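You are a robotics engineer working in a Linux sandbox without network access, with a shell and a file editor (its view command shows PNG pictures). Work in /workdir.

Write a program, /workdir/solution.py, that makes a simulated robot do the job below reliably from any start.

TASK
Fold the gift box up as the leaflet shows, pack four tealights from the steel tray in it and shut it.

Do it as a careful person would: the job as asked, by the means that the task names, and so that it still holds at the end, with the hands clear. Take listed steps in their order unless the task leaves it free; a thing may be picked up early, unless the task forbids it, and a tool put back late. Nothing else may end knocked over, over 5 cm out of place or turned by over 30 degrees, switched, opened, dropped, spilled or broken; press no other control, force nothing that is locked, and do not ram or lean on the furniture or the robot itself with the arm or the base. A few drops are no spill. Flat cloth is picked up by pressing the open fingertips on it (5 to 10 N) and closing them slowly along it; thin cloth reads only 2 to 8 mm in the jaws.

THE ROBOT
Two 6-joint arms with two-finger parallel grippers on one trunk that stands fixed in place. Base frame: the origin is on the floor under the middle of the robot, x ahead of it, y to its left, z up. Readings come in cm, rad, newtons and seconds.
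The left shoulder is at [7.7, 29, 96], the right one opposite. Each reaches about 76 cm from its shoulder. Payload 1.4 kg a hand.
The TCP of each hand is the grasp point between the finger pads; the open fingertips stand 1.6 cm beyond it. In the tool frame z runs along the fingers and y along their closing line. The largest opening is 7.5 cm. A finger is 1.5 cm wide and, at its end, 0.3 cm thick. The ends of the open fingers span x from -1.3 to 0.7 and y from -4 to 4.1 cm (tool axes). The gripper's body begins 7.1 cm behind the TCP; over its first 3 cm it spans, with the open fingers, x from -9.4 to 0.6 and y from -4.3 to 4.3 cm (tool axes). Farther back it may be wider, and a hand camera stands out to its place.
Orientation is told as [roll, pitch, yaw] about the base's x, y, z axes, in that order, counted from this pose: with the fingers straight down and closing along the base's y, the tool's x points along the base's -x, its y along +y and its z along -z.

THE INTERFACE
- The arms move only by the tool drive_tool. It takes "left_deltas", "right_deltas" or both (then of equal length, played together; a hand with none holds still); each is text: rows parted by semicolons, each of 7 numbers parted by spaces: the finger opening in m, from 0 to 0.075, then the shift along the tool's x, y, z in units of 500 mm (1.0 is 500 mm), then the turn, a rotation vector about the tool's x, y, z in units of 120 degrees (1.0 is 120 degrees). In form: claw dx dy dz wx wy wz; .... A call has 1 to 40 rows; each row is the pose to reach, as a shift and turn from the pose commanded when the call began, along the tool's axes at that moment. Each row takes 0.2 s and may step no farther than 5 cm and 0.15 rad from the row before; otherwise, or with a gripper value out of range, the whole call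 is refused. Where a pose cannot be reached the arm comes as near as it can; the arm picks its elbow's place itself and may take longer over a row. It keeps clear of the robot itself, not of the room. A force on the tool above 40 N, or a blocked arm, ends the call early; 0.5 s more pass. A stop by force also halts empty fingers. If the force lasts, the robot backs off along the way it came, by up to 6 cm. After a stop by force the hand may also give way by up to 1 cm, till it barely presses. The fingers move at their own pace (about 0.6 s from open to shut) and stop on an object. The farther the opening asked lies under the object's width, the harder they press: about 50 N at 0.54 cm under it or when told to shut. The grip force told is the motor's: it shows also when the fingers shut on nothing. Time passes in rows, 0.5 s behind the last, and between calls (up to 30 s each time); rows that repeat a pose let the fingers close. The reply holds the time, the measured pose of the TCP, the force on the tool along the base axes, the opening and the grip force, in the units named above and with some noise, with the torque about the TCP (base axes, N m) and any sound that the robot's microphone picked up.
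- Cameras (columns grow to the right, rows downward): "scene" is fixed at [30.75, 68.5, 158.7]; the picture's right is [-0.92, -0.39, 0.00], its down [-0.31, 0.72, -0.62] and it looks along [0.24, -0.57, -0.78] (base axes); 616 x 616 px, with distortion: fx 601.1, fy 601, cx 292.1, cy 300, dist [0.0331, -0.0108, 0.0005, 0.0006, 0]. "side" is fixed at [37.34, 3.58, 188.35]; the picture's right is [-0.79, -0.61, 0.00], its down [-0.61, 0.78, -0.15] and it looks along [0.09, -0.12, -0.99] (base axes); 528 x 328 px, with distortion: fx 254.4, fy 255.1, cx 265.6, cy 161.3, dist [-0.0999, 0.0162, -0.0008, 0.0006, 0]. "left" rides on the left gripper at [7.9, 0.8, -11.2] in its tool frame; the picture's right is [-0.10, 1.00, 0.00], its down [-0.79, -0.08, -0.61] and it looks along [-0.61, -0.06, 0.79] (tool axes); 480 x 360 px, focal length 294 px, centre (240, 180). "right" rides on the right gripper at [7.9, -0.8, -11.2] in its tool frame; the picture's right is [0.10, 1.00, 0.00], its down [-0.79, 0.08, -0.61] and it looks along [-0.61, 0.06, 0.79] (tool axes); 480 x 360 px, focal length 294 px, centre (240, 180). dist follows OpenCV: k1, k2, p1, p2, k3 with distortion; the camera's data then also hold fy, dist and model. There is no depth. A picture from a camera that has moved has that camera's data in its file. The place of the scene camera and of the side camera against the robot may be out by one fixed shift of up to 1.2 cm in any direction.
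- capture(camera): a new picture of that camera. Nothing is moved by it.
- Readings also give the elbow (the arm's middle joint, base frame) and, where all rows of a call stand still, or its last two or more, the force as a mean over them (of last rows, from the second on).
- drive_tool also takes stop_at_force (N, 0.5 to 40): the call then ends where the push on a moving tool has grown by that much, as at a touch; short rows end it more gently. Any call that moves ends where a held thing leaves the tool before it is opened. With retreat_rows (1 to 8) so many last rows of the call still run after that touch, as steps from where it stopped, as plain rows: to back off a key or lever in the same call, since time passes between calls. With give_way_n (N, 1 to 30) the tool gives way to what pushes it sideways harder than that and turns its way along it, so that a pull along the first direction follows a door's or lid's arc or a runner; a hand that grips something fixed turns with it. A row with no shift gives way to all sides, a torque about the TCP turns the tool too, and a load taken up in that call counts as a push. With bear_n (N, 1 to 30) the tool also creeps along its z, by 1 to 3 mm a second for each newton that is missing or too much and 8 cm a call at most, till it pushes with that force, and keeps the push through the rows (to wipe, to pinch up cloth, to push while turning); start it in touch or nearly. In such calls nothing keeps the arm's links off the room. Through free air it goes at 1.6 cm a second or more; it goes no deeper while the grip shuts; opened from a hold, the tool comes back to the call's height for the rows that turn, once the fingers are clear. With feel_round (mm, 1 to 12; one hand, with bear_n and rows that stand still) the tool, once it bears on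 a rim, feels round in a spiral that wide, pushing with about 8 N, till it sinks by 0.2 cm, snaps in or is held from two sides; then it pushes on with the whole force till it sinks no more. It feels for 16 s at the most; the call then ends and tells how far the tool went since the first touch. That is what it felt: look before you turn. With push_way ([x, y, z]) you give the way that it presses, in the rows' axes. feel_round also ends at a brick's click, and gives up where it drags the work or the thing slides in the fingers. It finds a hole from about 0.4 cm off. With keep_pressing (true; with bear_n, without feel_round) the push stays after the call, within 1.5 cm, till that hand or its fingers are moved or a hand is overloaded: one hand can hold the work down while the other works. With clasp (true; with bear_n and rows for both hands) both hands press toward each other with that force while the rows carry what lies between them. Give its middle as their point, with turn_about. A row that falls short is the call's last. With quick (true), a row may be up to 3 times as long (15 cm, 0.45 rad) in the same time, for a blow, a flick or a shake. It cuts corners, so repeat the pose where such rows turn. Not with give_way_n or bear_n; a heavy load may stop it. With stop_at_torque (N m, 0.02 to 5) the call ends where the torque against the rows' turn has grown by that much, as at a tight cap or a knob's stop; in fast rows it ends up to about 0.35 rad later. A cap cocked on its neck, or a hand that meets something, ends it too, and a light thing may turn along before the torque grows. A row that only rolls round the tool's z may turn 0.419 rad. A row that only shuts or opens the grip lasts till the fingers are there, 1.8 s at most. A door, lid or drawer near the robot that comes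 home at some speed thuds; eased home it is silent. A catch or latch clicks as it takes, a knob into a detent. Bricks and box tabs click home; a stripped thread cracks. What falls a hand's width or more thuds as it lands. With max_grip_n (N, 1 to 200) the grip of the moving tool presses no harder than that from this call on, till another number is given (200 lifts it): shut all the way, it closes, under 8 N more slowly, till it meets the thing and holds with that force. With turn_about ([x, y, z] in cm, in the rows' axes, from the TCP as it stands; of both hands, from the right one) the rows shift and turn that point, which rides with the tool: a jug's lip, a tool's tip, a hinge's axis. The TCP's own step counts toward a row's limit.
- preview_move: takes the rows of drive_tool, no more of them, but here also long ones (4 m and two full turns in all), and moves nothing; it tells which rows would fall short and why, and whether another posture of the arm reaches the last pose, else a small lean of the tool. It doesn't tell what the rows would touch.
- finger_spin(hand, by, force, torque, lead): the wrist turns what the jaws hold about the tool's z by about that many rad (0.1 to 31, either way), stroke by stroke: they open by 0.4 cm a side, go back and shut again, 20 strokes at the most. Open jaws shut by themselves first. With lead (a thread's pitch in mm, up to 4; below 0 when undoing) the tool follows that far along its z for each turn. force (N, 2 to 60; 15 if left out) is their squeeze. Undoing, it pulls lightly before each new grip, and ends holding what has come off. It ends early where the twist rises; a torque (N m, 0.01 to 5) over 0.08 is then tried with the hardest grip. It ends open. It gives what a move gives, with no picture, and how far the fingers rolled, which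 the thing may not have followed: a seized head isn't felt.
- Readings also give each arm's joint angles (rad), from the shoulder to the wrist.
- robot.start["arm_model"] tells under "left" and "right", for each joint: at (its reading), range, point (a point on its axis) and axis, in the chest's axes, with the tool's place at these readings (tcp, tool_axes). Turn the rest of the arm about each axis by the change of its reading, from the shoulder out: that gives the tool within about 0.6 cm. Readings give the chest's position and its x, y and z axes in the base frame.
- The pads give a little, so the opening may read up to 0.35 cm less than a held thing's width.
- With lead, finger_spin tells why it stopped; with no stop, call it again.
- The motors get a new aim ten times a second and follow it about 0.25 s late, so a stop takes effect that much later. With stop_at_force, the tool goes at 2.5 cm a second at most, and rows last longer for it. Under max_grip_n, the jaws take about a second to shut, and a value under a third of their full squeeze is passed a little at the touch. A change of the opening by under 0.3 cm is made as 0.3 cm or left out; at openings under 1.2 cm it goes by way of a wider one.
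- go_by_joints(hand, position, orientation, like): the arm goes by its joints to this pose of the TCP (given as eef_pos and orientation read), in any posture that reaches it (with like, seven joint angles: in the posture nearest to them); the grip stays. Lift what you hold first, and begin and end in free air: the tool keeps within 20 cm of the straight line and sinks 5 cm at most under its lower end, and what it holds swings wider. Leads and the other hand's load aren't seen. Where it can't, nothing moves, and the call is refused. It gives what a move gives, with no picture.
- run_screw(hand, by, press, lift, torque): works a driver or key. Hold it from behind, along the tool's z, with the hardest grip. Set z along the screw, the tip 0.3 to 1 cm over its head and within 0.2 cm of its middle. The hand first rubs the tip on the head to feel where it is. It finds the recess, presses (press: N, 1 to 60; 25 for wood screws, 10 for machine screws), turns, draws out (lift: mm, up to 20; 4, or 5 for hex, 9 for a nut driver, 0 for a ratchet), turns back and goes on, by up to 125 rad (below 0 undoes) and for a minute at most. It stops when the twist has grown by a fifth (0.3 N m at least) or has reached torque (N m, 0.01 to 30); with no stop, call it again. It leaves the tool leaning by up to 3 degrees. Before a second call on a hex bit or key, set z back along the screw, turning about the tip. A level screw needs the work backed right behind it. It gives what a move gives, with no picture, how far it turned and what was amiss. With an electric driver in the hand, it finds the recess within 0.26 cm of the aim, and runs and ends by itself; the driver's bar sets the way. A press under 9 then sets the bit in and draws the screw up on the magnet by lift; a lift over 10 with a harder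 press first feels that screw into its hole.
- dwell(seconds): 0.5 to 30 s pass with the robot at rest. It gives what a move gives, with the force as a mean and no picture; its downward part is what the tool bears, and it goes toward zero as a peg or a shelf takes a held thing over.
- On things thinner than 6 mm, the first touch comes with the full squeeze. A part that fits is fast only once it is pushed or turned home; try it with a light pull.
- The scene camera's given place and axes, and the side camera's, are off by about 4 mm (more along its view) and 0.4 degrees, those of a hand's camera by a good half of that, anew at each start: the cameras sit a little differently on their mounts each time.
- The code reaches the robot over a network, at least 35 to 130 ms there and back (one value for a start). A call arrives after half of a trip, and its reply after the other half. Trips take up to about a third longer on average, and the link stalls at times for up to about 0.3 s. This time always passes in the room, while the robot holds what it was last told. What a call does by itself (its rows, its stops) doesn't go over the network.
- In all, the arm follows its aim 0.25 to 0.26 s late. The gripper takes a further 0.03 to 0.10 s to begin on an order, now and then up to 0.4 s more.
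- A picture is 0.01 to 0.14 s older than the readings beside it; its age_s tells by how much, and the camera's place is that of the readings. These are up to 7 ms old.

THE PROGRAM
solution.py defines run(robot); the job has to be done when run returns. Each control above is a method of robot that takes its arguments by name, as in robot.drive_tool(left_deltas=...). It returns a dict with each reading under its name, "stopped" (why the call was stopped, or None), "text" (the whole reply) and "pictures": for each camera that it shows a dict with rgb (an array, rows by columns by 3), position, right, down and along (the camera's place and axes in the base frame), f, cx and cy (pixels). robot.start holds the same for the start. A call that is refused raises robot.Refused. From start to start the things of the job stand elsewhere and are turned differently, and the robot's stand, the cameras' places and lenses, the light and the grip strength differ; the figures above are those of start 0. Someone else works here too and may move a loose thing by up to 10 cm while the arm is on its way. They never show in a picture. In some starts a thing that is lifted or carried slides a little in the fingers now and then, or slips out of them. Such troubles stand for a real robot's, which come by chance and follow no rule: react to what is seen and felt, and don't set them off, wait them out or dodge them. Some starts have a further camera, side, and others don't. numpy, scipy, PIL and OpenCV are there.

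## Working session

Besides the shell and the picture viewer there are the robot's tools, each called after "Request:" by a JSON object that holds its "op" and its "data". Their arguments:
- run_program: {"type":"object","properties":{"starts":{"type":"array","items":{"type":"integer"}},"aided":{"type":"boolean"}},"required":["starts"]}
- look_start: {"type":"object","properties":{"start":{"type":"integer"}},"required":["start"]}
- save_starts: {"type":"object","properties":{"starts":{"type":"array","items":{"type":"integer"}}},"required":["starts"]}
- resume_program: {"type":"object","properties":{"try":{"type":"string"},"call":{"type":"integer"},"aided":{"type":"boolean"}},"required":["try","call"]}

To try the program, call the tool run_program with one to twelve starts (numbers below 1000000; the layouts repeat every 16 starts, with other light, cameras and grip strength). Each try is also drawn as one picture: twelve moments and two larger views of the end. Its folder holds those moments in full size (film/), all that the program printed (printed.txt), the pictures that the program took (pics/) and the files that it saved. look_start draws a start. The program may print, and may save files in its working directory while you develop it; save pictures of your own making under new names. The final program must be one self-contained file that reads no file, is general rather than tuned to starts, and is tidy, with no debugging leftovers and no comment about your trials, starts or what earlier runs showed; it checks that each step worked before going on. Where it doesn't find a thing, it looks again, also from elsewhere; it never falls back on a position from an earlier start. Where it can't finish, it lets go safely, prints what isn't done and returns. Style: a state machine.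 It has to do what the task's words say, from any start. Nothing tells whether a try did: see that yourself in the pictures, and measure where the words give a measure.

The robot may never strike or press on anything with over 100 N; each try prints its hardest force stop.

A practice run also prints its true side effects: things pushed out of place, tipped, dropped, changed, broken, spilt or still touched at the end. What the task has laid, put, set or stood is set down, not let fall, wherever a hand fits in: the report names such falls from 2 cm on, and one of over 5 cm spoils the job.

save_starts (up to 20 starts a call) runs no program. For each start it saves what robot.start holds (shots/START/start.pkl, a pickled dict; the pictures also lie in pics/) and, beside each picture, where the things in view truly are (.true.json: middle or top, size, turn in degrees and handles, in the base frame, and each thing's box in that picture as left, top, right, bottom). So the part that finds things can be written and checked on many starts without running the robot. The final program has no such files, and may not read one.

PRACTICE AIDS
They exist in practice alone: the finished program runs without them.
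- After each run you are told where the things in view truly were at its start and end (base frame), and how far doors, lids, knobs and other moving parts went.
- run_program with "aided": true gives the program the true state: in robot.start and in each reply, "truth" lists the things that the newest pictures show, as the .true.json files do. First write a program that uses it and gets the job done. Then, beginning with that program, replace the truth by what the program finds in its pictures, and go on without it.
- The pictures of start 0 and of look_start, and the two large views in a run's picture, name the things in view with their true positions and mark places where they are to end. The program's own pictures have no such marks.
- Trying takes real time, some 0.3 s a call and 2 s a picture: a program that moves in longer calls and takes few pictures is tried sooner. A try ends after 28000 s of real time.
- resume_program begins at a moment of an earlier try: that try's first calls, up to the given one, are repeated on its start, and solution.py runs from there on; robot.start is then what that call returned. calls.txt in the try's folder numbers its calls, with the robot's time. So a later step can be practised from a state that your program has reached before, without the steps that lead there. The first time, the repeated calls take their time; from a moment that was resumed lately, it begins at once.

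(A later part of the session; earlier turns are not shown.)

View /workdir/v/m.jpg

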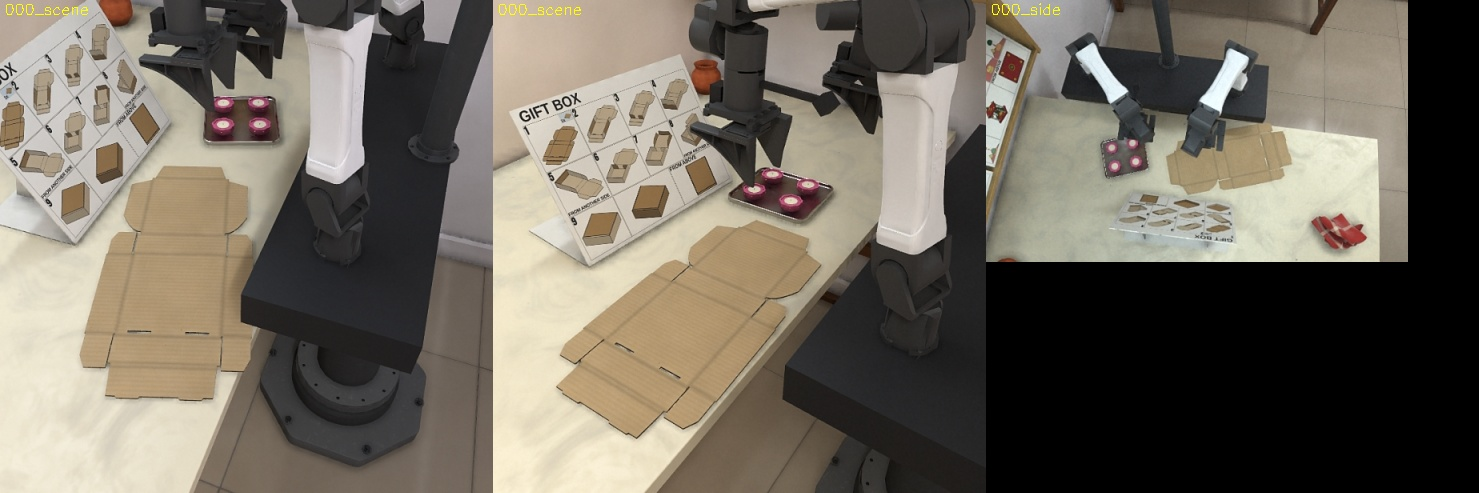

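```bash
cd /workdir && wc -l src/*.py && cat src/h_job.py
```

```text
   174 src/a_geometry.py
   123 src/b_box.py
   241 src/c_pictures.py
   312 src/d_belief.py
   306 src/e_arms.py
   477 src/f_folding.py
   243 src/g_packing.py
   299 src/h_job.py
  2175 total


# ---------------------------------------------------------------- the state machine

SIDES, WINGS = ("side+", "side-"), ("wing+", "wing-")
PLACES = [np.array([x, y, WAX]) for y in (-2.7, 3.5) for x in (-3.1, 3.1)]  # in the box's frame
TEALIGHT = 5.2  # across, with a little room
TRAY_ASIDE = -39.5  # the y at which the tray is clear of the blank
UPRIGHT = 86  # on a side wall that leans out farther, the ear stands too high for the rim
VISITS = 12  # of one state, before the job is given up


def free_place(lights):
    """In the box's frame: the place for one more tealight, and how far it is from the nearest of these."""
    def room(place):
        return min([np.linalg.norm(light - place) for light in lights] + [TEALIGHT + 0.6])

    def worth(place, nudge):
        return room(place + (*nudge, 0)) - 0.2 * np.linalg.norm(nudge)

    place, nudge = max(product(PLACES, product((0, -0.6, 0.6), repeat=2)), key=lambda pair: worth(*pair))
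    return place + (*nudge, 0), room(place + (*nudge, 0))


class Job(Hands):
    """Each state is a method that does what the belief shows to be lacking, and returns the next."""

    def __init__(self, robot):
        super().__init__(robot)
        self.goal = self.front_hand = self.lid_hand = None
        self.place = self.front_stop = None
        self.presses = 0
        self.pushes = cycle((7, 7, 9.5, 7, 11, 7))

    # -- helpers

    def survey(self, turn):
        """Look over the table with all cameras until two of them agree on the box.
        What the last deed has done to the creases is left for a closer look."""
        belief = self.belief
        guesses, belief.guesses = belief.guesses, [{}]
        for x, y in ((42, 22), (46, 36), (36, 16)):
            for hand, sign in zip(HANDS, (1, -1)):
                self.rise(hand)
                self.parked.discard(hand)
                self.swing(hand, self.arms[hand].viewpoint(np.array([x, sign * y, belief.table]), 45))
            views = [self.view(name) for name in (*self.fixed_cameras, *HANDS)]
            belief.expect_box(belief.search(views, 36, turn), 1.5, 3)
            if sum(belief.see(view) for view in views) >= 2:
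                belief.guesses = guesses
                return views
        belief.guesses = guesses
        raise Lost("the box is not to be seen")

    def recover(self, trouble):
        for hand in HANDS:
            if not self.holds_tealight(hand):
                self.let_go(hand)
        self.belief.expect_shift(0.6, 2)
        if isinstance(trouble, Lost):
            self.survey(32)
        self.keep_place(3)

    def raise_side(self, hinges, enough=UPRIGHT):
        cut = min((Section(arm, hinge, along) for arm in self.arms.values() for hinge in hinges
                   for along in (-4, 0, 4)), key=lambda cut: cut.awkwardness + 0.05 * abs(cut.along))
        self.fold_up(cut, WALL, enough)

    def work_at(self, place):
        self.work_place = place
        self.keep_place(2.2)

    def hold_for_front(self):
        if self.lid_hand not in self.holding:
            arm = self.arms[self.front_hand]
            cut = Section(arm, "front")
            busy = [self.ear_stop(arm, "front ear" + tag, fold) for tag in "+-" for fold in (0, 90, 150)]
            busy += [cut.stop((0, 1.5)), self.sweep_stop(cut, *self.SWEEP_WAY[-1])]
            busy += [self.wall_section(arm, hinge).stop((2.5, 3.2)) for hinge in SIDES]
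            self.hold_floor(self.lid_hand, [stop.tip for stop in busy])

    def right_walls(self):
        for hinge in SIDES:
            if self.belief.angles[hinge] < UPRIGHT + 1:
                self.right_wall(self.front_hand, hinge)

    def lights_in_box(self):
        """The tealights that show when the right hand looks into the box, in the box's frame."""
        self.approach("right", self.arms["right"].viewpoint(self.belief.box[:3, 3], 35), 7)
        view = self.look("right")
        return [apply(inverse(self.belief.box), point) for point in self.tealights(view)]

    def spare_tealight(self):
        """One that stands outside the box: in the tray, or wherever it has got to."""
        box, tray = self.belief.box, self.tray[:3, 3]
        for point in (tray, tray + (0, 12, 0), (tray + box[:3, 3]) / 2, box[:3, 3] - (0, 10, 0),
                      tray - (10, 0, 0), tray + (8, 0, 0)):
            self.approach("right", self.arms["right"].viewpoint(point, 36), 7)
            lights = [light for light in self.tealights(self.view("right"))
                      if np.abs(apply(inverse(box), light)[:2]).max() > HALF_LENGTH]
            if lights:
                return min(lights, key=self.arms["right"].radius)
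        raise Failed("no more tealights are to be seen")

    def lid_is_shut(self):
        back, lid = self.back_angles()
        return back > 80 and back + lid > 173

    # -- states

    def find_things(self):
        belief = self.belief
        self.park("right")
        views = self.survey(180)
        lights = [light for view in views for light in view.find_tealights(belief.camera(view)[0], belief.table + WAX)]
        self.tray = shift(*np.median(lights, 0)) if lights else shift(belief.box[0, 3], -22, belief.table)
        # The box is worked on between the arms, its lid to one side, no farther out than the blank lay.
        lid_right = belief.box[1, 1] < 0
        self.front_hand, self.lid_hand = HANDS if lid_right else HANDS[::-1]
        ahead = np.concatenate([apply(belief.box, panel.corners)[:, 0] for panel in PANELS.values()])
        x = np.clip(min(ahead.min() + 9, ahead.max() - 10.5), 37.7, 41.5)
        self.goal = pose(rz(180 * lid_right), (x, 6 if lid_right else -4.5, belief.table))
        return self.move_tray_aside

    def move_tray_aside(self):
        self.locate_tray("right")
        x, _, z = self.tray[:3, 3]
        aside = pose(rz(90 * round(azimuth(self.tray[:, 0]) / 90)), (np.clip(x, 39, 45), TRAY_ASIDE, z))
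        if self.tray[1, 3] + TRAY_HALF * np.abs(self.tray[1, :2]).sum() < TRAY_ASIDE + TRAY_HALF + 1.5:
            return self.raise_first_side
        self.slide_tray("right", aside)
        return self.move_tray_aside

    def raise_first_side(self):
        """Far enough to serve as a handle."""
        self.raise_side([hinge for hinge in SIDES if self.belief.angles[hinge] > 8] or SIDES, 55)
        return self.raise_far_side

    def raise_far_side(self):
        hinge = max(SIDES, key=lambda hinge: side_of(hinge) * self.goal[0, 0])
        if self.belief.angles[hinge] < UPRIGHT:
            self.work_at(shift(y=22 - self.goal[1, 3]) @ self.goal)
            self.raise_side([hinge])
        return self.raise_near_side

    def raise_near_side(self):
        self.work_at(shift(max(0, 38.8 - self.goal[0, 3])) @ self.goal)  # room between the hand and the chest
        hinge = min(SIDES, key=lambda hinge: side_of(hinge) * self.goal[0, 0])
        if self.belief.angles[hinge] < UPRIGHT:
            self.raise_side([hinge])
        return self.fold_front_ears

    def fold_front_ears(self):
        self.keep_place(2.2)
        self.hold_for_front()
        for tag in "+-":
            if self.belief.angles["front ear" + tag] < 70:
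                self.fold_ear(self.front_hand, "front ear" + tag, 70)
        self.right_walls()
        if min(self.belief.angles["front ear" + tag] for tag in "+-") < 66:
            return self.fold_front_ears
        return self.raise_front_wall

    def raise_front_wall(self):
        front, roll = self.front_angles()
        if front > 35 and roll > 20:
            return self.roll_front_wall
        self.hold_for_front()
        if on_inner_wall(front, roll, INNER_WALL)[1] < 0.7:
            self.lift_front(self.front_hand, next(self.pushes))
        else:
            self.sweep_front(self.front_hand)
        return self.raise_front_wall

    def roll_front_wall(self):
        front, roll = self.front_angles()
        rolled = front > 82 and roll > 165
        if rolled and (self.clicks >= 2 or self.presses >= 2):
            return self.fold_back_ears
        self.hold_for_front()
        if rolled:
            self.press_front_home(self.front_hand)
            self.presses += 1
        else:
            self.right_walls()
            self.tuck_front(self.front_hand)
        return self.roll_front_wall

    def fold_back_ears(self):
        self.holding.clear()
        self.work_at(self.goal)
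        self.hold_front(self.front_hand)
        for tag in "+-":
            if self.belief.angles["back ear" + tag] < 76:
                self.fold_ear(self.lid_hand, "back ear" + tag, 76)
        self.let_go(self.front_hand)
        return self.raise_wings

    def raise_wings(self):
        for hinge in WINGS:
            if self.belief.angles[hinge] < 86:
                self.fold_up(Section(self.arms[self.lid_hand], hinge, 22.5), WING, 86)
        return self.raise_flap

    def raise_flap(self):
        # Only the spring of this crease keeps the lid shut, so it is not laid over.
        self.fold_up(Section(self.arms[self.lid_hand], "flap", aside=2.5), FLAP, 44, 110, 0.5)
        return self.pack

    def pack(self):
        if not self.holds_tealight("right"):
            lights = [light for light in self.lights_in_box() if np.abs(light[:2]).max() < HALF_LENGTH]
            if len(lights) >= 4:
                return self.raise_lid
            self.place, room = free_place(lights)
            if room > TEALIGHT:
                light = self.spare_tealight()
            else:  # one has slipped and stands in the way
                lights.sort(key=lambda light: np.abs(light[:2]).min())
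                light, self.place = apply(self.belief.box, lights[0]), free_place(lights[1:])[0]
            self.take_tealight("right", light)
        self.set_tealight("right", self.place)
        return self.pack

    def raise_lid(self):
        back, lid = self.back_angles()
        if back > 33:
            return self.shut_lid
        if self.front_hand not in self.holding:
            self.front_stop = self.stop_front(self.front_hand)
        if on_lid(back, lid, LID)[1] < 1.5:
            self.lift_by_wing(self.lid_hand)
        else:
            self.sweep_lid(self.lid_hand)
        return self.raise_lid

    def shut_lid(self):
        if self.lid_is_shut():
            return self.make_room
        if self.front_hand not in self.holding:
            self.front_stop = self.stop_front(self.front_hand)
            self.approach(self.lid_hand, self.lid_section(self.lid_hand).stop((-21, 22), 15).tip, 7.5)
            self.look(self.lid_hand)
            return self.raise_lid
        self.close_lid(self.lid_hand, self.front_stop)
        return self.shut_lid

    def make_room(self):
        self.work_place = None
        if self.tray_home is None:
            return self.check
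        edge = self.tray_home[1, 3] + TRAY_HALF * np.abs(self.tray_home[1, :2]).sum()
        lack = edge + 2 + HALF_LENGTH - self.belief.box[1, 3]
        if lack < 0:
            return self.return_tray
        self.push_box("right", lack + 2)
        return self.make_room

    def return_tray(self):
        self.locate_tray("right")
        distance, angle = apart(self.tray, self.tray_home)
        if distance < 2.5 and np.degrees(angle) < 12:
            return self.check
        self.slide_tray("right", self.tray_home)
        return self.return_tray

    def check(self):
        self.expect_back((90, 92), (80, 75), (65, 55), (50, 50))
        self.approach("right", self.arms["right"].viewpoint(self.belief.box[:3, 3], 42), 7.5)
        self.look("right")
        return self.finish if self.lid_is_shut() else self.shut_lid

    def finish(self):
        """Stand down what is still held and take the hands clear."""
        for hand in HANDS:
            with suppress(Failed, self.robot.Refused):
                if self.holds_tealight(hand):
                    self.carry_tealight(hand, self.taken_from)
                    self.stand_tealight(hand, self.taken_from)
                self.let_go(hand)
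        for hand in HANDS:
            with suppress(Failed, self.robot.Refused):
                self.park(hand)


def run(robot):
    job = Job(robot)
    state, trouble, visits = job.find_things, None, Counter()
    while state is not None:
        visits[state] += 1
        if visits[state] > VISITS:
            print(f"Not done: {state.__name__.replace('_', ' ')} and what follows ({trouble or 'it does not hold'}).")
            state, trouble = job.finish, None
        try:
            if trouble is not None:
                job.recover(trouble)
            state, trouble = state(), None
        except (Failed, robot.Refused) as error:
            trouble = error
```

```bash
cd /workdir && cat src/f_folding.py
```

```text
# ---------------------------------------------------------------- deeds of the hands

PRESS = 19  # with which the inner finger holds the card down


def side_of(name):
    """Of a hinge, along the box's x; of a hand, along the robot's y."""
    return 1 if name.endswith(("+", "left")) else -1


def raised(stop, height, speed=2.5):
    return Stop(shift(z=height) @ stop.tip, stop.gap, speed=speed)


def backed_off(stop, distance, speed=2.5):
    return Stop(stop.tip @ shift(z=-distance), stop.gap, speed=speed)


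def clearance(spheres, others):
    distances = np.linalg.norm(spheres[0][:, None] - others[0], axis=2)
    return (distances - spheres[1][:, None] - others[1]).min()


class Hands(Body):
    """What the hands can do to the card, the tray and the tealights."""

    HOVER = (3, 8.5)  # over a crease: clear of a standing wall, and near enough to see it well

    def __init__(self, robot):
        super().__init__(robot)
        self.parked, self.holding = set(), set()
        self.work_place = self.tray = self.tray_home = self.taken_from = None

    # -- getting about

    def look(self, hand, *viewpoints):
        """Bring the belief up to date with the hand's camera, from where it is and from further
        viewpoints: card that is seen edge on leaves much in doubt. Returns the last picture."""
        self.belief.loosen(1.5, *HINGES)
        self.belief.expect_shift(0.3, 0.7)
        views = [self.view(hand)]
        for stop in viewpoints:
            self.move(hand, stop)
            views.append(self.view(hand))
        if not self.belief.see(*views):
            raise Lost("the box is not where it was")
        if self.work_place is not None and not self.box_is_at(self.work_place, 6):
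            raise Failed("the box has left its place")
        return views[-1]

    def box_is_at(self, place, tolerance):
        distance, angle = apart(self.belief.box, place)
        return distance < tolerance and np.degrees(angle) < 3 * tolerance

    def rise(self, hand):
        arm = self.arms[hand]
        tops = [apply(m, PANELS[name].corners)[:, 2].max() for name, m in self.belief.poses().items()]
        lack = max(self.belief.table + 11, max(tops) + 4) - arm.aimed_tip[2, 3]
        self.holding.discard(hand)
        if lack > 1:
            self.move(hand, Stop(arm.aimed_tip), Stop(shift(z=lack) @ arm.aimed_tip))

    def park(self, hand):
        if hand not in self.parked:
            self.rise(hand)
            aside = 42 if hand == "left" else -35
            self.swing(hand, pose(attitude(0), (30, aside, self.belief.table + 24)))
            self.parked.add(hand)

    def approach(self, hand, tip, gap=None):
        """Bring a hand over its work; the other one makes way, unless it holds the box."""
        for other in set(HANDS) - {hand} - self.holding:
            self.park(other)
        self.rise(hand)
        self.parked.discard(hand)
        here = self.arms[hand].aimed_tip
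        if self.holding and abs(here[0, 3] - tip[0, 3]) > 7:  # round the other hand
            self.swing(hand, self.arms[hand].reaching((here + tip)[:3, 3] / 2 + (0, 8 * side_of(hand), 2), 0))
        self.swing(hand, tip)
        if gap is not None:
            self.move(hand, Stop(tip, gap), max_grip_n=200)

    def let_go(self, hand):
        arm = self.arms[hand]
        if hand not in self.parked:
            arm.extra, arm.gap = np.zeros(6), arm.opening
            self.move(hand, Stop(arm.tip, min(7.5, arm.opening + 2), speed=1))
            self.rise(hand)

    # -- raising a panel with one hand

    def nick(self, cut, length, angle):
        """Start a crease in a panel that lies nearly flat. With one finger in the crease and one on the
        table, the hand closes until the panel is a strut between them; then it tilts and takes it along."""
        arm, lifted = cut.arm, min(1, max(0, angle) / 6)
        first, last = 3.15 - length - 0.5 * lifted, 0.22 - length / 2

        def level(opening, z=-0.3, press=15, speed=0.5):
            middle = np.interp(opening, (length, length + 1.2), (last, first))
            return cut.stop((middle - 3.75, z), 3.5, OUTER, 7.5, (0, -press), speed, opening, 0)

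        def tilted(tilt, less):
            return cut.stop(foot, -tilt, INNER, gap, (0, -PRESS), 0.5, gap - less)

        self.move(arm.hand, level(7.5, 1 + 1.7 * lifted, 0, 2))
        self.settle(arm.hand, 0.2)
        with suppress(Stopped):  # the edge may snap off the finger with a jolt
            self.move(arm.hand, level(7.5, press=0, speed=0.8), *map(level, np.linspace(7.5, length, 12)),
                      level(length), max_grip_n=35)
            foot, gap = cut.where(INNER), arm.opening
            most = next((tilt for tilt in (44, 40, 36, 32) if arm.posture(tilted(tilt + 3, 0).tip)[1] < 0.1), 30)
            self.move(arm.hand, tilted(-2, 0.35), tilted(4, 0.35), tilted(12, 0.7), tilted(most, 0.7))
        self.release(cut)

    def release(self, cut):
        """Open, so that the panel springs back, and draw the hand out."""
        arm, foot, lean = cut.arm, cut.where(INNER), cut.lean
        arm.gap = arm.opening
        free = cut.stop(foot + (0, 0.6), max(lean, -15), INNER, 7, speed=1)
        self.move(arm.hand, cut.stop(foot, lean, INNER, arm.gap, (0, -6), 1),
                  cut.stop(foot, lean, INNER, 7, (0, -4), 0.6), free, backed_off(free, 5),
                  cut.stop(self.HOVER, gap=7.5), max_grip_n=200)

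    def scoop(self, cut, length, angle, end, seconds):
        """The outer finger takes a raised edge, the inner one climbs the panel's face as they
        close, until the panel stands between them. The hand then turns it on to `end`."""
        arm, depth = cut.arm, length * sin(angle)

        def forked(fold, off=0.0, press=None, speed=0.3):
            gap = min(length * cos(fold) + 0.3, (depth * cos(fold) + CARD) / sin(fold)) + 1.6 * off
            press = np.interp(fold, (25, 60), (16, 5)) if press is None else press
            return cut.stop(on_panels([fold], [length]) - (off, depth), 0, OUTER, min(gap, 7.5), (0, -press),
                            speed, min(gap, 7.5) - 0.3 * (fold > angle), 0)

        def gripped(fold, gap=0.0, speed=0.6):
            return cut.stop(on_panels([fold], [length - depth], 0), 90 - fold, gap=gap, force=(0, -3), speed=speed)

        self.move(arm.hand, raised(forked(angle, 1.1, 0), depth + 1, 2))
        self.settle(arm.hand)
        folds = [fold for fold in (13, 16, 20, 24, 28, 33, 40, 50, 62, 75) if fold > angle + 1]
        self.move(arm.hand, raised(forked(angle, 1.1, 0), -0.4, 0.8), forked(angle, 1.1, 8, 1),
                  forked(angle, 0.2, 8), forked(angle), *[forked(fold) for fold in folds if fold < 40], max_grip_n=45)
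        if arm.squeeze > 3 or angle > 25:
            self.move(arm.hand, *[forked(fold) for fold in folds if fold >= 40], gripped(90, speed=0.3))
            end = next((fold for fold in range(end, 105, -5) if arm.posture(gripped(fold + 3).tip)[1] < 0.1), 105)
            way = np.linspace(90, end, 4)
            with suppress(Stopped):  # the ears may bar the last of the way
                self.move(arm.hand, *[gripped(fold) for fold in way])
            self.wait(seconds)
            self.move(arm.hand, *[gripped(fold, speed=1) for fold in way[-2::-1]])
        arm.gap = arm.opening
        free = Stop(arm.tip, 7, speed=1)
        self.move(arm.hand, raised(free, 0.3, 1), raised(free, 6), cut.stop(self.HOVER, gap=7.5), max_grip_n=200)

    def flatten(self, cut, length, angle, seconds):
        """Lay a standing panel over on the card, so that it springs back to about upright."""
        hand, inside = cut.arm.hand, min(4.8, 6.6 - length * cos(angle))
        self.move(hand, cut.stop((inside, length * sin(angle) + 1.3), 0, INNER, 7.5, speed=2))
        self.settle(hand)
        self.move(hand, cut.stop((inside, -0.4), 0, INNER, 7.5, speed=0.8),
                  cut.stop((inside, -0.4), 0, INNER, 7.5, (0, -10), 1, share=0.5))
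        foot = cut.where(INNER)
        start = foot[0] + length * cos(angle - 5)
        stops = [cut.stop(foot, -tilt, INNER, gap, (push, -PRESS - push / 4), 0.6) for tilt, gap, push in zip(
            (5, 19, 32, 34, 34), np.linspace(start, 1.5, 5), (0, 0, 2, 6, 8))]
        with suppress(Stopped):
            self.move(hand, cut.stop(foot, 0, INNER, 7.5, (0, -PRESS), 1), *stops, max_grip_n=25)
        self.wait(seconds)
        self.release(cut)

    def fold_up(self, cut, length, enough, end=140, seconds=4):
        """Fold a panel, round after round, until it stays at `enough`.
        Card springs back, so it is turned as far as `end` and held there for some `seconds`."""
        hand, hinge, belief, flattened = cut.arm.hand, cut.hinge, self.belief, 0
        ears = [name for name in HINGES if PANELS[name].parent == hinge]
        for attempt in range(8):
            if self.keep_place(2.2) or not attempt:
                self.approach(hand, cut.stop((2, 14)).tip, 7.5)
                self.look(hand)
                self.look(hand, cut.stop((-3.5, 8.5)))
            angle = belief.angles[hinge]
            if angle >= enough or flattened >= 2 and angle > enough - 8:
                return
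            if angle < 14:
                belief.expect_fold(hinge, angle + 14, angle)
                self.nick(cut, length, angle)
            elif angle < 54:
                belief.expect_fold(hinge, 0.5 * end, angle)
                self.scoop(cut, length, angle, end, seconds)
            else:
                belief.expect_fold(hinge, 89, angle)
                for ear in ears:  # they meet the floor and are bent back
                    belief.expect_angle(ear, belief.angles[ear] - 16, 12)
                self.flatten(cut, length, angle, 15 if ears else 4)
                flattened += 1
            self.look(hand, cut.stop((-3.5, 8.5)))
            if belief.angles[hinge] >= enough:
                return
        raise Failed(f"the {hinge} does not stay up")

    def wall_section(self, arm, hinge):
        return Section(arm, hinge, -5.5, [(2, 0)])

    def right_wall(self, hand, hinge):
        """Push a side wall that has sagged outward back past the upright."""
        cut = self.wall_section(self.arms[hand], hinge)
        edge = -WALL * cos(min(90, self.belief.angles[hinge]))

        def stop(x, z, speed=2.5):
            return cut.stop((x, z), 0, OUTER, 4, speed=speed)

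        self.approach(hand, stop(edge - 1.5, 11).tip, 4)
        self.belief.expect_angle(hinge, 85, 6)
        self.belief.expect_shift(0.6, 2)
        self.move(hand, stop(edge - 1.5, 7), stop(edge - 1.5, 3.2), stop(edge - 0.5, 3.2))
        self.trace(hand, [stop(-0.2, 3.2, 1)], [stop(0.5, 3.2, 1)])
        self.wait(5)
        self.move(hand, stop(-1.7, 3.2, 1), stop(-1.7, 10))
        self.look(hand, cut.stop((-4, 10)))

    # -- moving and holding the box

    def keep_place(self, tolerance):
        """Bring the box back to where it is worked on, if it has strayed. Returns whether it had."""
        place = self.work_place
        if place is None or self.box_is_at(place, tolerance) and self.belief.box[0, 3] > min(place[0, 3] - 1, 39):
            return False
        self.work_place = None
        try:
            self.carry(place)
        finally:
            self.work_place = place
        if not self.box_is_at(place, 3):
            raise Failed("the box has not come to its place")
        return True

    def carry(self, goal):
        """Take the box by a standing side wall and slide it to a place."""
        belief = self.belief
        for holder in list(self.holding):
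            self.let_go(holder)

        def cost(cut):
            there = goal @ inverse(belief.box) @ cut.stop((0, 1.8)).tip
            return cut.awkwardness + cut.arm.awkwardness(there) + 0.05 * abs(cut.along - 2)

        cut = min((Section(arm, hinge, along, [(0, 0)]) for arm in self.arms.values()
                   for hinge in ("side+", "side-") if belief.angles[hinge] > 50
                   for along in (-4, 0, 4)), key=cost)
        hand, arm = cut.arm.hand, cut.arm
        self.approach(hand, cut.stop((0, 10)).tip, 4)
        self.look(hand)
        fold = belief.angles[cut.hinge]
        grasp = cut.stop(on_panels([fold], [1.7], 0), gap=4 + 4 * abs(cos(fold)), speed=1.5)
        self.move(hand, raised(grasp, 7), raised(grasp, 4), grasp)
        self.settle(hand)
        self.grip(hand, 0, 40)
        if arm.opening > 0.8:
            raise Failed("the side wall is not between the fingers")
        held, end = inverse(arm.tip) @ belief.box, Stop(goal @ inverse(belief.box) @ grasp.tip, 0)
        try:
            self.move(hand, raised(Stop(grasp.tip), 0.3), raised(end, 0.3, 1.5), end, through=False)
            self.settle(hand)
        finally:
            belief.expect_box(arm.tip @ held, 1.0, 4)
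            belief.loosen(3, cut.hinge)
        self.move(hand, Stop(end.tip, grasp.gap), Stop(end.tip), raised(Stop(end.tip), 9))
        self.look(hand)

    def hold_floor(self, hand, busy):
        """Press the floor down with shut fingers, leaning away from the other hand's `busy` poses."""
        arm, belief = self.arms[hand], self.belief
        other = next(a for a in self.arms.values() if a is not arm)
        taken = [np.concatenate(part) for part in zip(
            *[belief.arm_spheres(other.hand, other.posture(tip)[0]) for tip in busy])]
        card = np.vstack([apply(m, PANELS[name].samples) for name, m in belief.poses().items()])
        card = card[card[:, 2] > belief.table + 1]
        choices = []
        for x, roll, toward, lean in product((-3, 0, 3), (-90, -45, 0, 45, 90), range(-60, 61, 30), (20, 35)):
            point = apply(belief.box, (x, 6, 0.2))
            tip = pose(attitude(arm.bearing(point) + roll, lean, toward - roll), point)
            q, shortfall = arm.posture(tip)
            centres, radii = belief.arm_spheres(hand, q)
            room = min(clearance((centres[1:], radii[1:]), (card, 0)),
                       (centres[3:, 2] - radii[3:]).min() - belief.table)
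            choices.append((min(clearance((centres, radii), taken), 4) + 2 * min(room, 1.5)
                            - 5 * shortfall - 0.02 * lean - 0.005 * abs(roll), inverse(belief.box) @ tip))
        grasp = max(choices, key=lambda choice: choice[0])[1]
        self.approach(hand, shift(z=11) @ belief.box @ grasp, 0)
        self.look(hand)
        tip = belief.box @ grasp
        self.move(hand, Stop(shift(z=8) @ tip), Stop(shift(z=2) @ tip), Stop(tip, speed=1),
                  Stop(tip, force=(0, 0, -22)))
        self.holding.add(hand)

    def hold_front(self, hand):
        """Take the rolled front wall between the fingers."""
        cut = Section(self.arms[hand], "front")
        self.approach(hand, cut.stop((0.33, 10)).tip, 4)
        self.look(hand)
        self.move(hand, cut.stop((0.33, 8), gap=4), cut.stop((0.33, 1.5), gap=4))
        self.settle(hand)
        grasp = cut.stop((0.33, 1.5))
        self.move(hand, grasp, grasp, cut.stop((0.33, 1.5), force=(0, -5)), max_grip_n=30)
        self.belief.expect_shift(0.3, 1.5)
        self.holding.add(hand)

    # -- the ears

    def ear_stop(self, arm, hinge, fold, off=0.0):
        """A fingertip low on an ear's outer face, where the side wall bears the push best."""
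        belief, side, end = self.belief, side_of(hinge), -1 if "front" in hinge else 1
        ear = panel_poses(belief.box, {**belief.angles, hinge: fold})[hinge]
        length = np.ptp(PANELS[hinge].corners[:, 1])
        point = apply(ear, (side * (HALF_WIDTH + 1), end * (EAR_CREASE + 0.7 * length), -off))
        point[2] = belief.table + 1.2
        outward, away, bearing = azimuth(-ear[:3, 2]), azimuth(end * belief.box[:3, 1]), arm.bearing(point)
        wanted = wrap(away - bearing) + (wrap(outward - away) if fold > 90 else 0)
        yaw = bearing + np.clip(wanted, -108, 108)
        lean = np.interp(fold, (110, 135), (0, 22)) * sin(min(90, 1.5 * abs(bearing + wanted - yaw)))
        gap = np.interp(fold, (100, 120), (4, 0))
        finger = np.sign(side * belief.box[:3, 0] @ attitude(away)[:, 1])
        return Stop(pose(attitude(yaw, lean, outward + 180 - yaw), point) @ shift(-0.7, -finger * gap / 2),
                    gap, speed=1.5)

    def over_end(self, hand, hinge):
        """A viewpoint that shows one end of the box from aslant."""
        point = apply(self.belief.box, (0, -9 if "front" in hinge else 9, 2))
        return Stop(self.arms[hand].viewpoint(point, 27), speed=4)

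    def fold_ear(self, hand, hinge, enough):
        """Sweep an ear inward, far past its place, until it stays at `enough`."""
        arm, belief = self.arms[hand], self.belief

        def stop(fold, off=0.0):
            return self.ear_stop(arm, hinge, fold, off)

        self.approach(hand, raised(stop(belief.angles[hinge], 1.5), 10).tip, 4)
        belief.expect_fold(hinge, belief.angles[hinge], -30)
        self.look(hand)
        for end in (155, 162, 166):
            angle = belief.angles[hinge]
            if angle >= enough:
                return
            belief.expect_fold(hinge, 85, angle)
            belief.loosen(6, PANELS[hinge].parent)
            self.move(hand, raised(stop(angle, 1.5), 8), raised(stop(angle, 1.5), 5), stop(angle, 1.5))
            self.settle(hand)
            folds = [fold for fold in (15, 40, 65, 90, 112, 134, end) if fold > angle + 5]
            self.trace(hand, *[[stop(fold - 10), stop(fold)] for fold in folds], [stop(end)])
            self.wait(8)
            self.move(hand, stop(end - 20), stop(115), stop(95), raised(stop(95), 9))
            self.look(hand, self.over_end(hand, hinge))
        if belief.angles[hinge] < enough:
            raise Failed(f"the {hinge} does not stay in")

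    # -- the double front wall

    # Pairs of the front wall's angle and the roll over its rim, as the three creases share them
    # when the inner wall is pushed from below and from above.
    SWEEP_WAY = ((15, 4), (35, 7), (55, 10), (72, 12), (86, 14), (90, 20), (90, 30), (90, 45), (88, 62), (86, 80),
                 (85, 100))
    TUCK_WAY = ((62, 28), (74, 38), (78, 55), (79, 75), (81, 95), (83, 113), (85, 130))

    def front_angles(self):
        angles = self.belief.angles
        return angles["front"], angles["rim"] + angles["inner"]

    def expect_front(self, *pairs):
        self.belief.guesses = [{"front": front, "rim": 0.5 * roll, "inner": 0.5 * roll} for front, roll in pairs]
        self.belief.loosen(5, "front ear+", "front ear-", "side+", "side-")
        self.belief.expect_shift(0.4, 1.5)

    def lift_front(self, hand, push):
        """Press a fingertip against the inner wall's end and take it up along, so that it stays off the table.
        A harder `push` slips less but kinks the rim, and the crease that is bent first stays the softer one."""
        cut = Section(self.arms[hand], "front")
        self.approach(hand, cut.stop((-6, 11)).tip, 7.5)
        self.look(hand)

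        def at_end(fold, force, off=0.0, speed=1.0):
            point = on_panels([fold], [WALL + RIM + INNER_WALL + off], -CARD / 2)
            return cut.stop(point, 3 + 0.7 * fold, OUTER, 7.5, force, speed)

        self.expect_front((8, 0), (0, 0), (20, 5))
        self.move(hand, raised(at_end(0, (0, 0), 1.2), 2.5, 2))
        self.settle(hand)
        self.move(hand, at_end(0, (0, -5), 1.2), at_end(0, (1, -5), speed=0.6), *[at_end(0, (push, -12))] * 2,
                  *[at_end(0, (push, -2))] * 3, at_end(16, (push, -1.5)), *[at_end(26, (push, -1))] * 2,
                  at_end(36, (5.5, 0)))
        self.wait(2)
        self.move(hand, at_end(22, (3, 0)), at_end(22, (0, 0), 2), raised(at_end(22, (0, 0), 2), 6))
        self.look(hand, cut.stop((-12, 9)))

    def sweep_stop(self, cut, front, roll):
        lean = np.interp(front + roll, (150, 200), (55, 30))
        push = np.interp(front + roll, (84, 100, 110, 160), (1.5, 4, 7.5, 5)) * heading(front + 0.7 * roll + 90)
        return cut.stop(on_inner_wall(front, roll, np.interp(front + roll, (84, 104), (3.4, 2.7))), lean, OUTER, 7.5, push, 1.5)

    def sweep_front(self, hand):
        """Slide a finger under the inner wall's end and sweep the whole front up and over."""
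        cut = Section(self.arms[hand], "front")
        self.approach(hand, cut.stop((-6, 11)).tip, 7.5)
        self.look(hand)

        def under(x, z, force=(0, 0), speed=1.0):
            return cut.stop((x, z), 55, OUTER, 7.5, force, speed)

        front = self.front_angles()[0]
        self.expect_front((55, 45), (55, 15), (front, 0), (25, 25), (70, 60), (55, 85))
        self.move(hand, under(-12.5, 5, speed=3), under(-11.5, 1.2, speed=1.5))
        self.settle(hand)
        self.move(hand, under(-11.5, 0.25, (0, -4)))
        self.trace(hand, [under(-9.5, 0.25, (2, -4))], [under(-8.4, 0.25, (2, -4))], limit=3)
        self.trace(hand, *[[self.sweep_stop(cut, *pair)] for pair in self.SWEEP_WAY], limit=5)
        self.wait(3)
        self.move(hand, cut.stop(on_inner_wall(78, 70, 2.8), 45, OUTER, 7.5, speed=1.5),
                  cut.stop(on_inner_wall(55, 45, 3.5, 2), 45, OUTER, 7.5), cut.stop((-8, 13), gap=7.5))
        self.look(hand, cut.stop((0, 13)))

    def tuck_front(self, hand):
        """Roll the inner wall down with one finger while the other backs the front wall,
        then squeeze the two walls together at their feet, so that the tabs take."""
        cut = Section(self.arms[hand], "front")
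        self.approach(hand, cut.stop((-5, 14)).tip, 5)
        self.look(hand)
        start, self.clicks = self.front_angles(), 0

        def astride(front, roll, off=0.2, push=2.0):
            lean = np.interp(roll, (55, 80, 97, 113, 130), (50, 40, 30, 20, 12))
            point, outward = on_inner_wall(front, roll, 3.6, off), heading(front - 90)
            gap = ((point - [0, CARD / 2]) @ outward - CARD / 2) / (outward @ [cos(lean), sin(lean)])
            gap = np.clip(gap, 4.5 if roll < 95 else 3.3, 7.5)
            return cut.stop(point, lean, INNER, gap, push * heading(min(front + roll + 100, 265)), 1 if push else 2)

        def at_foot(z, gap, force, lean=0, x=-0.1):
            return cut.stop((x, z), lean, OUTER, gap, force, 1)

        self.expect_front((90, 180), (53, 86), (70, 60), (50, 50), (70, 115), start)
        self.move(hand, astride(*start, 3, 0), astride(*start, 1, 0))
        self.settle(hand)
        self.trace(hand, *[[astride(*pair)] for pair in self.TUCK_WAY if pair[1] > min(start[1] + 5, 110)],
                   *[[at_foot(z, 3.3, (0, -2), 5, -0.3)] for z in (1.8, 0.9, 0.3, 0.2)], limit=6.5)
        for gap in (2.4, 1.8, 1.3):
            self.move(hand, *[at_foot(0.9, gap, (1, 0))] * 2)
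        # In a firm grip the inner wall cannot sink into the slots, so the pads slide down it in a light one.
        for grip in (7.5, 12, 7.5, 16):
            self.move(hand, at_foot(0.9, 1.4, (0, 0)), *[at_foot(1.5, 1.4, (0, 0))] * 2)
            self.grip(hand, 0, grip)
            self.move(hand, at_foot(1.2, 0, (0, -10)), *[at_foot(0.3, 0, (0, -20))] * 4)
            self.move(hand, *[at_foot(0.3, 0, (0, -3))] * 2, max_grip_n=200)
            if self.clicks >= 2:
                break
        self.move(hand, cut.stop((0.4, 1), gap=3, speed=1.5), cut.stop((0.4, 11), gap=3))
        self.look(hand, cut.stop((-7, 12)))

    def press_front_home(self, hand):
        """Press on top of the rolled wall, harder and harder, until both tabs have clicked."""
        arm, box = self.arms[hand], self.belief.box
        point = apply(box, (0, -8.2, 5.2))
        yaw = min((azimuth(sign * box[:3, 1]) for sign in (1, -1)),
                  key=lambda yaw: abs(wrap(yaw - arm.bearing(point))))

        def over(height, press=0, speed=1.5):
            return Stop(pose(attitude(yaw), point + (0, 0, height)) @ shift(0.3), 0, (0, 0, -press), speed)

        self.approach(hand, over(7).tip, 0)
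        self.expect_front((90, 180), (60, 110))
        self.move(hand, over(1))
        self.settle(hand)
        for press in (6, 12, 16, 20, 24):
            if self.clicks < 2:
                self.move(hand, over(0, press))
        self.move(hand, over(0), over(6))
        self.look(hand, Section(arm, "front").stop((-7, 12)))
```

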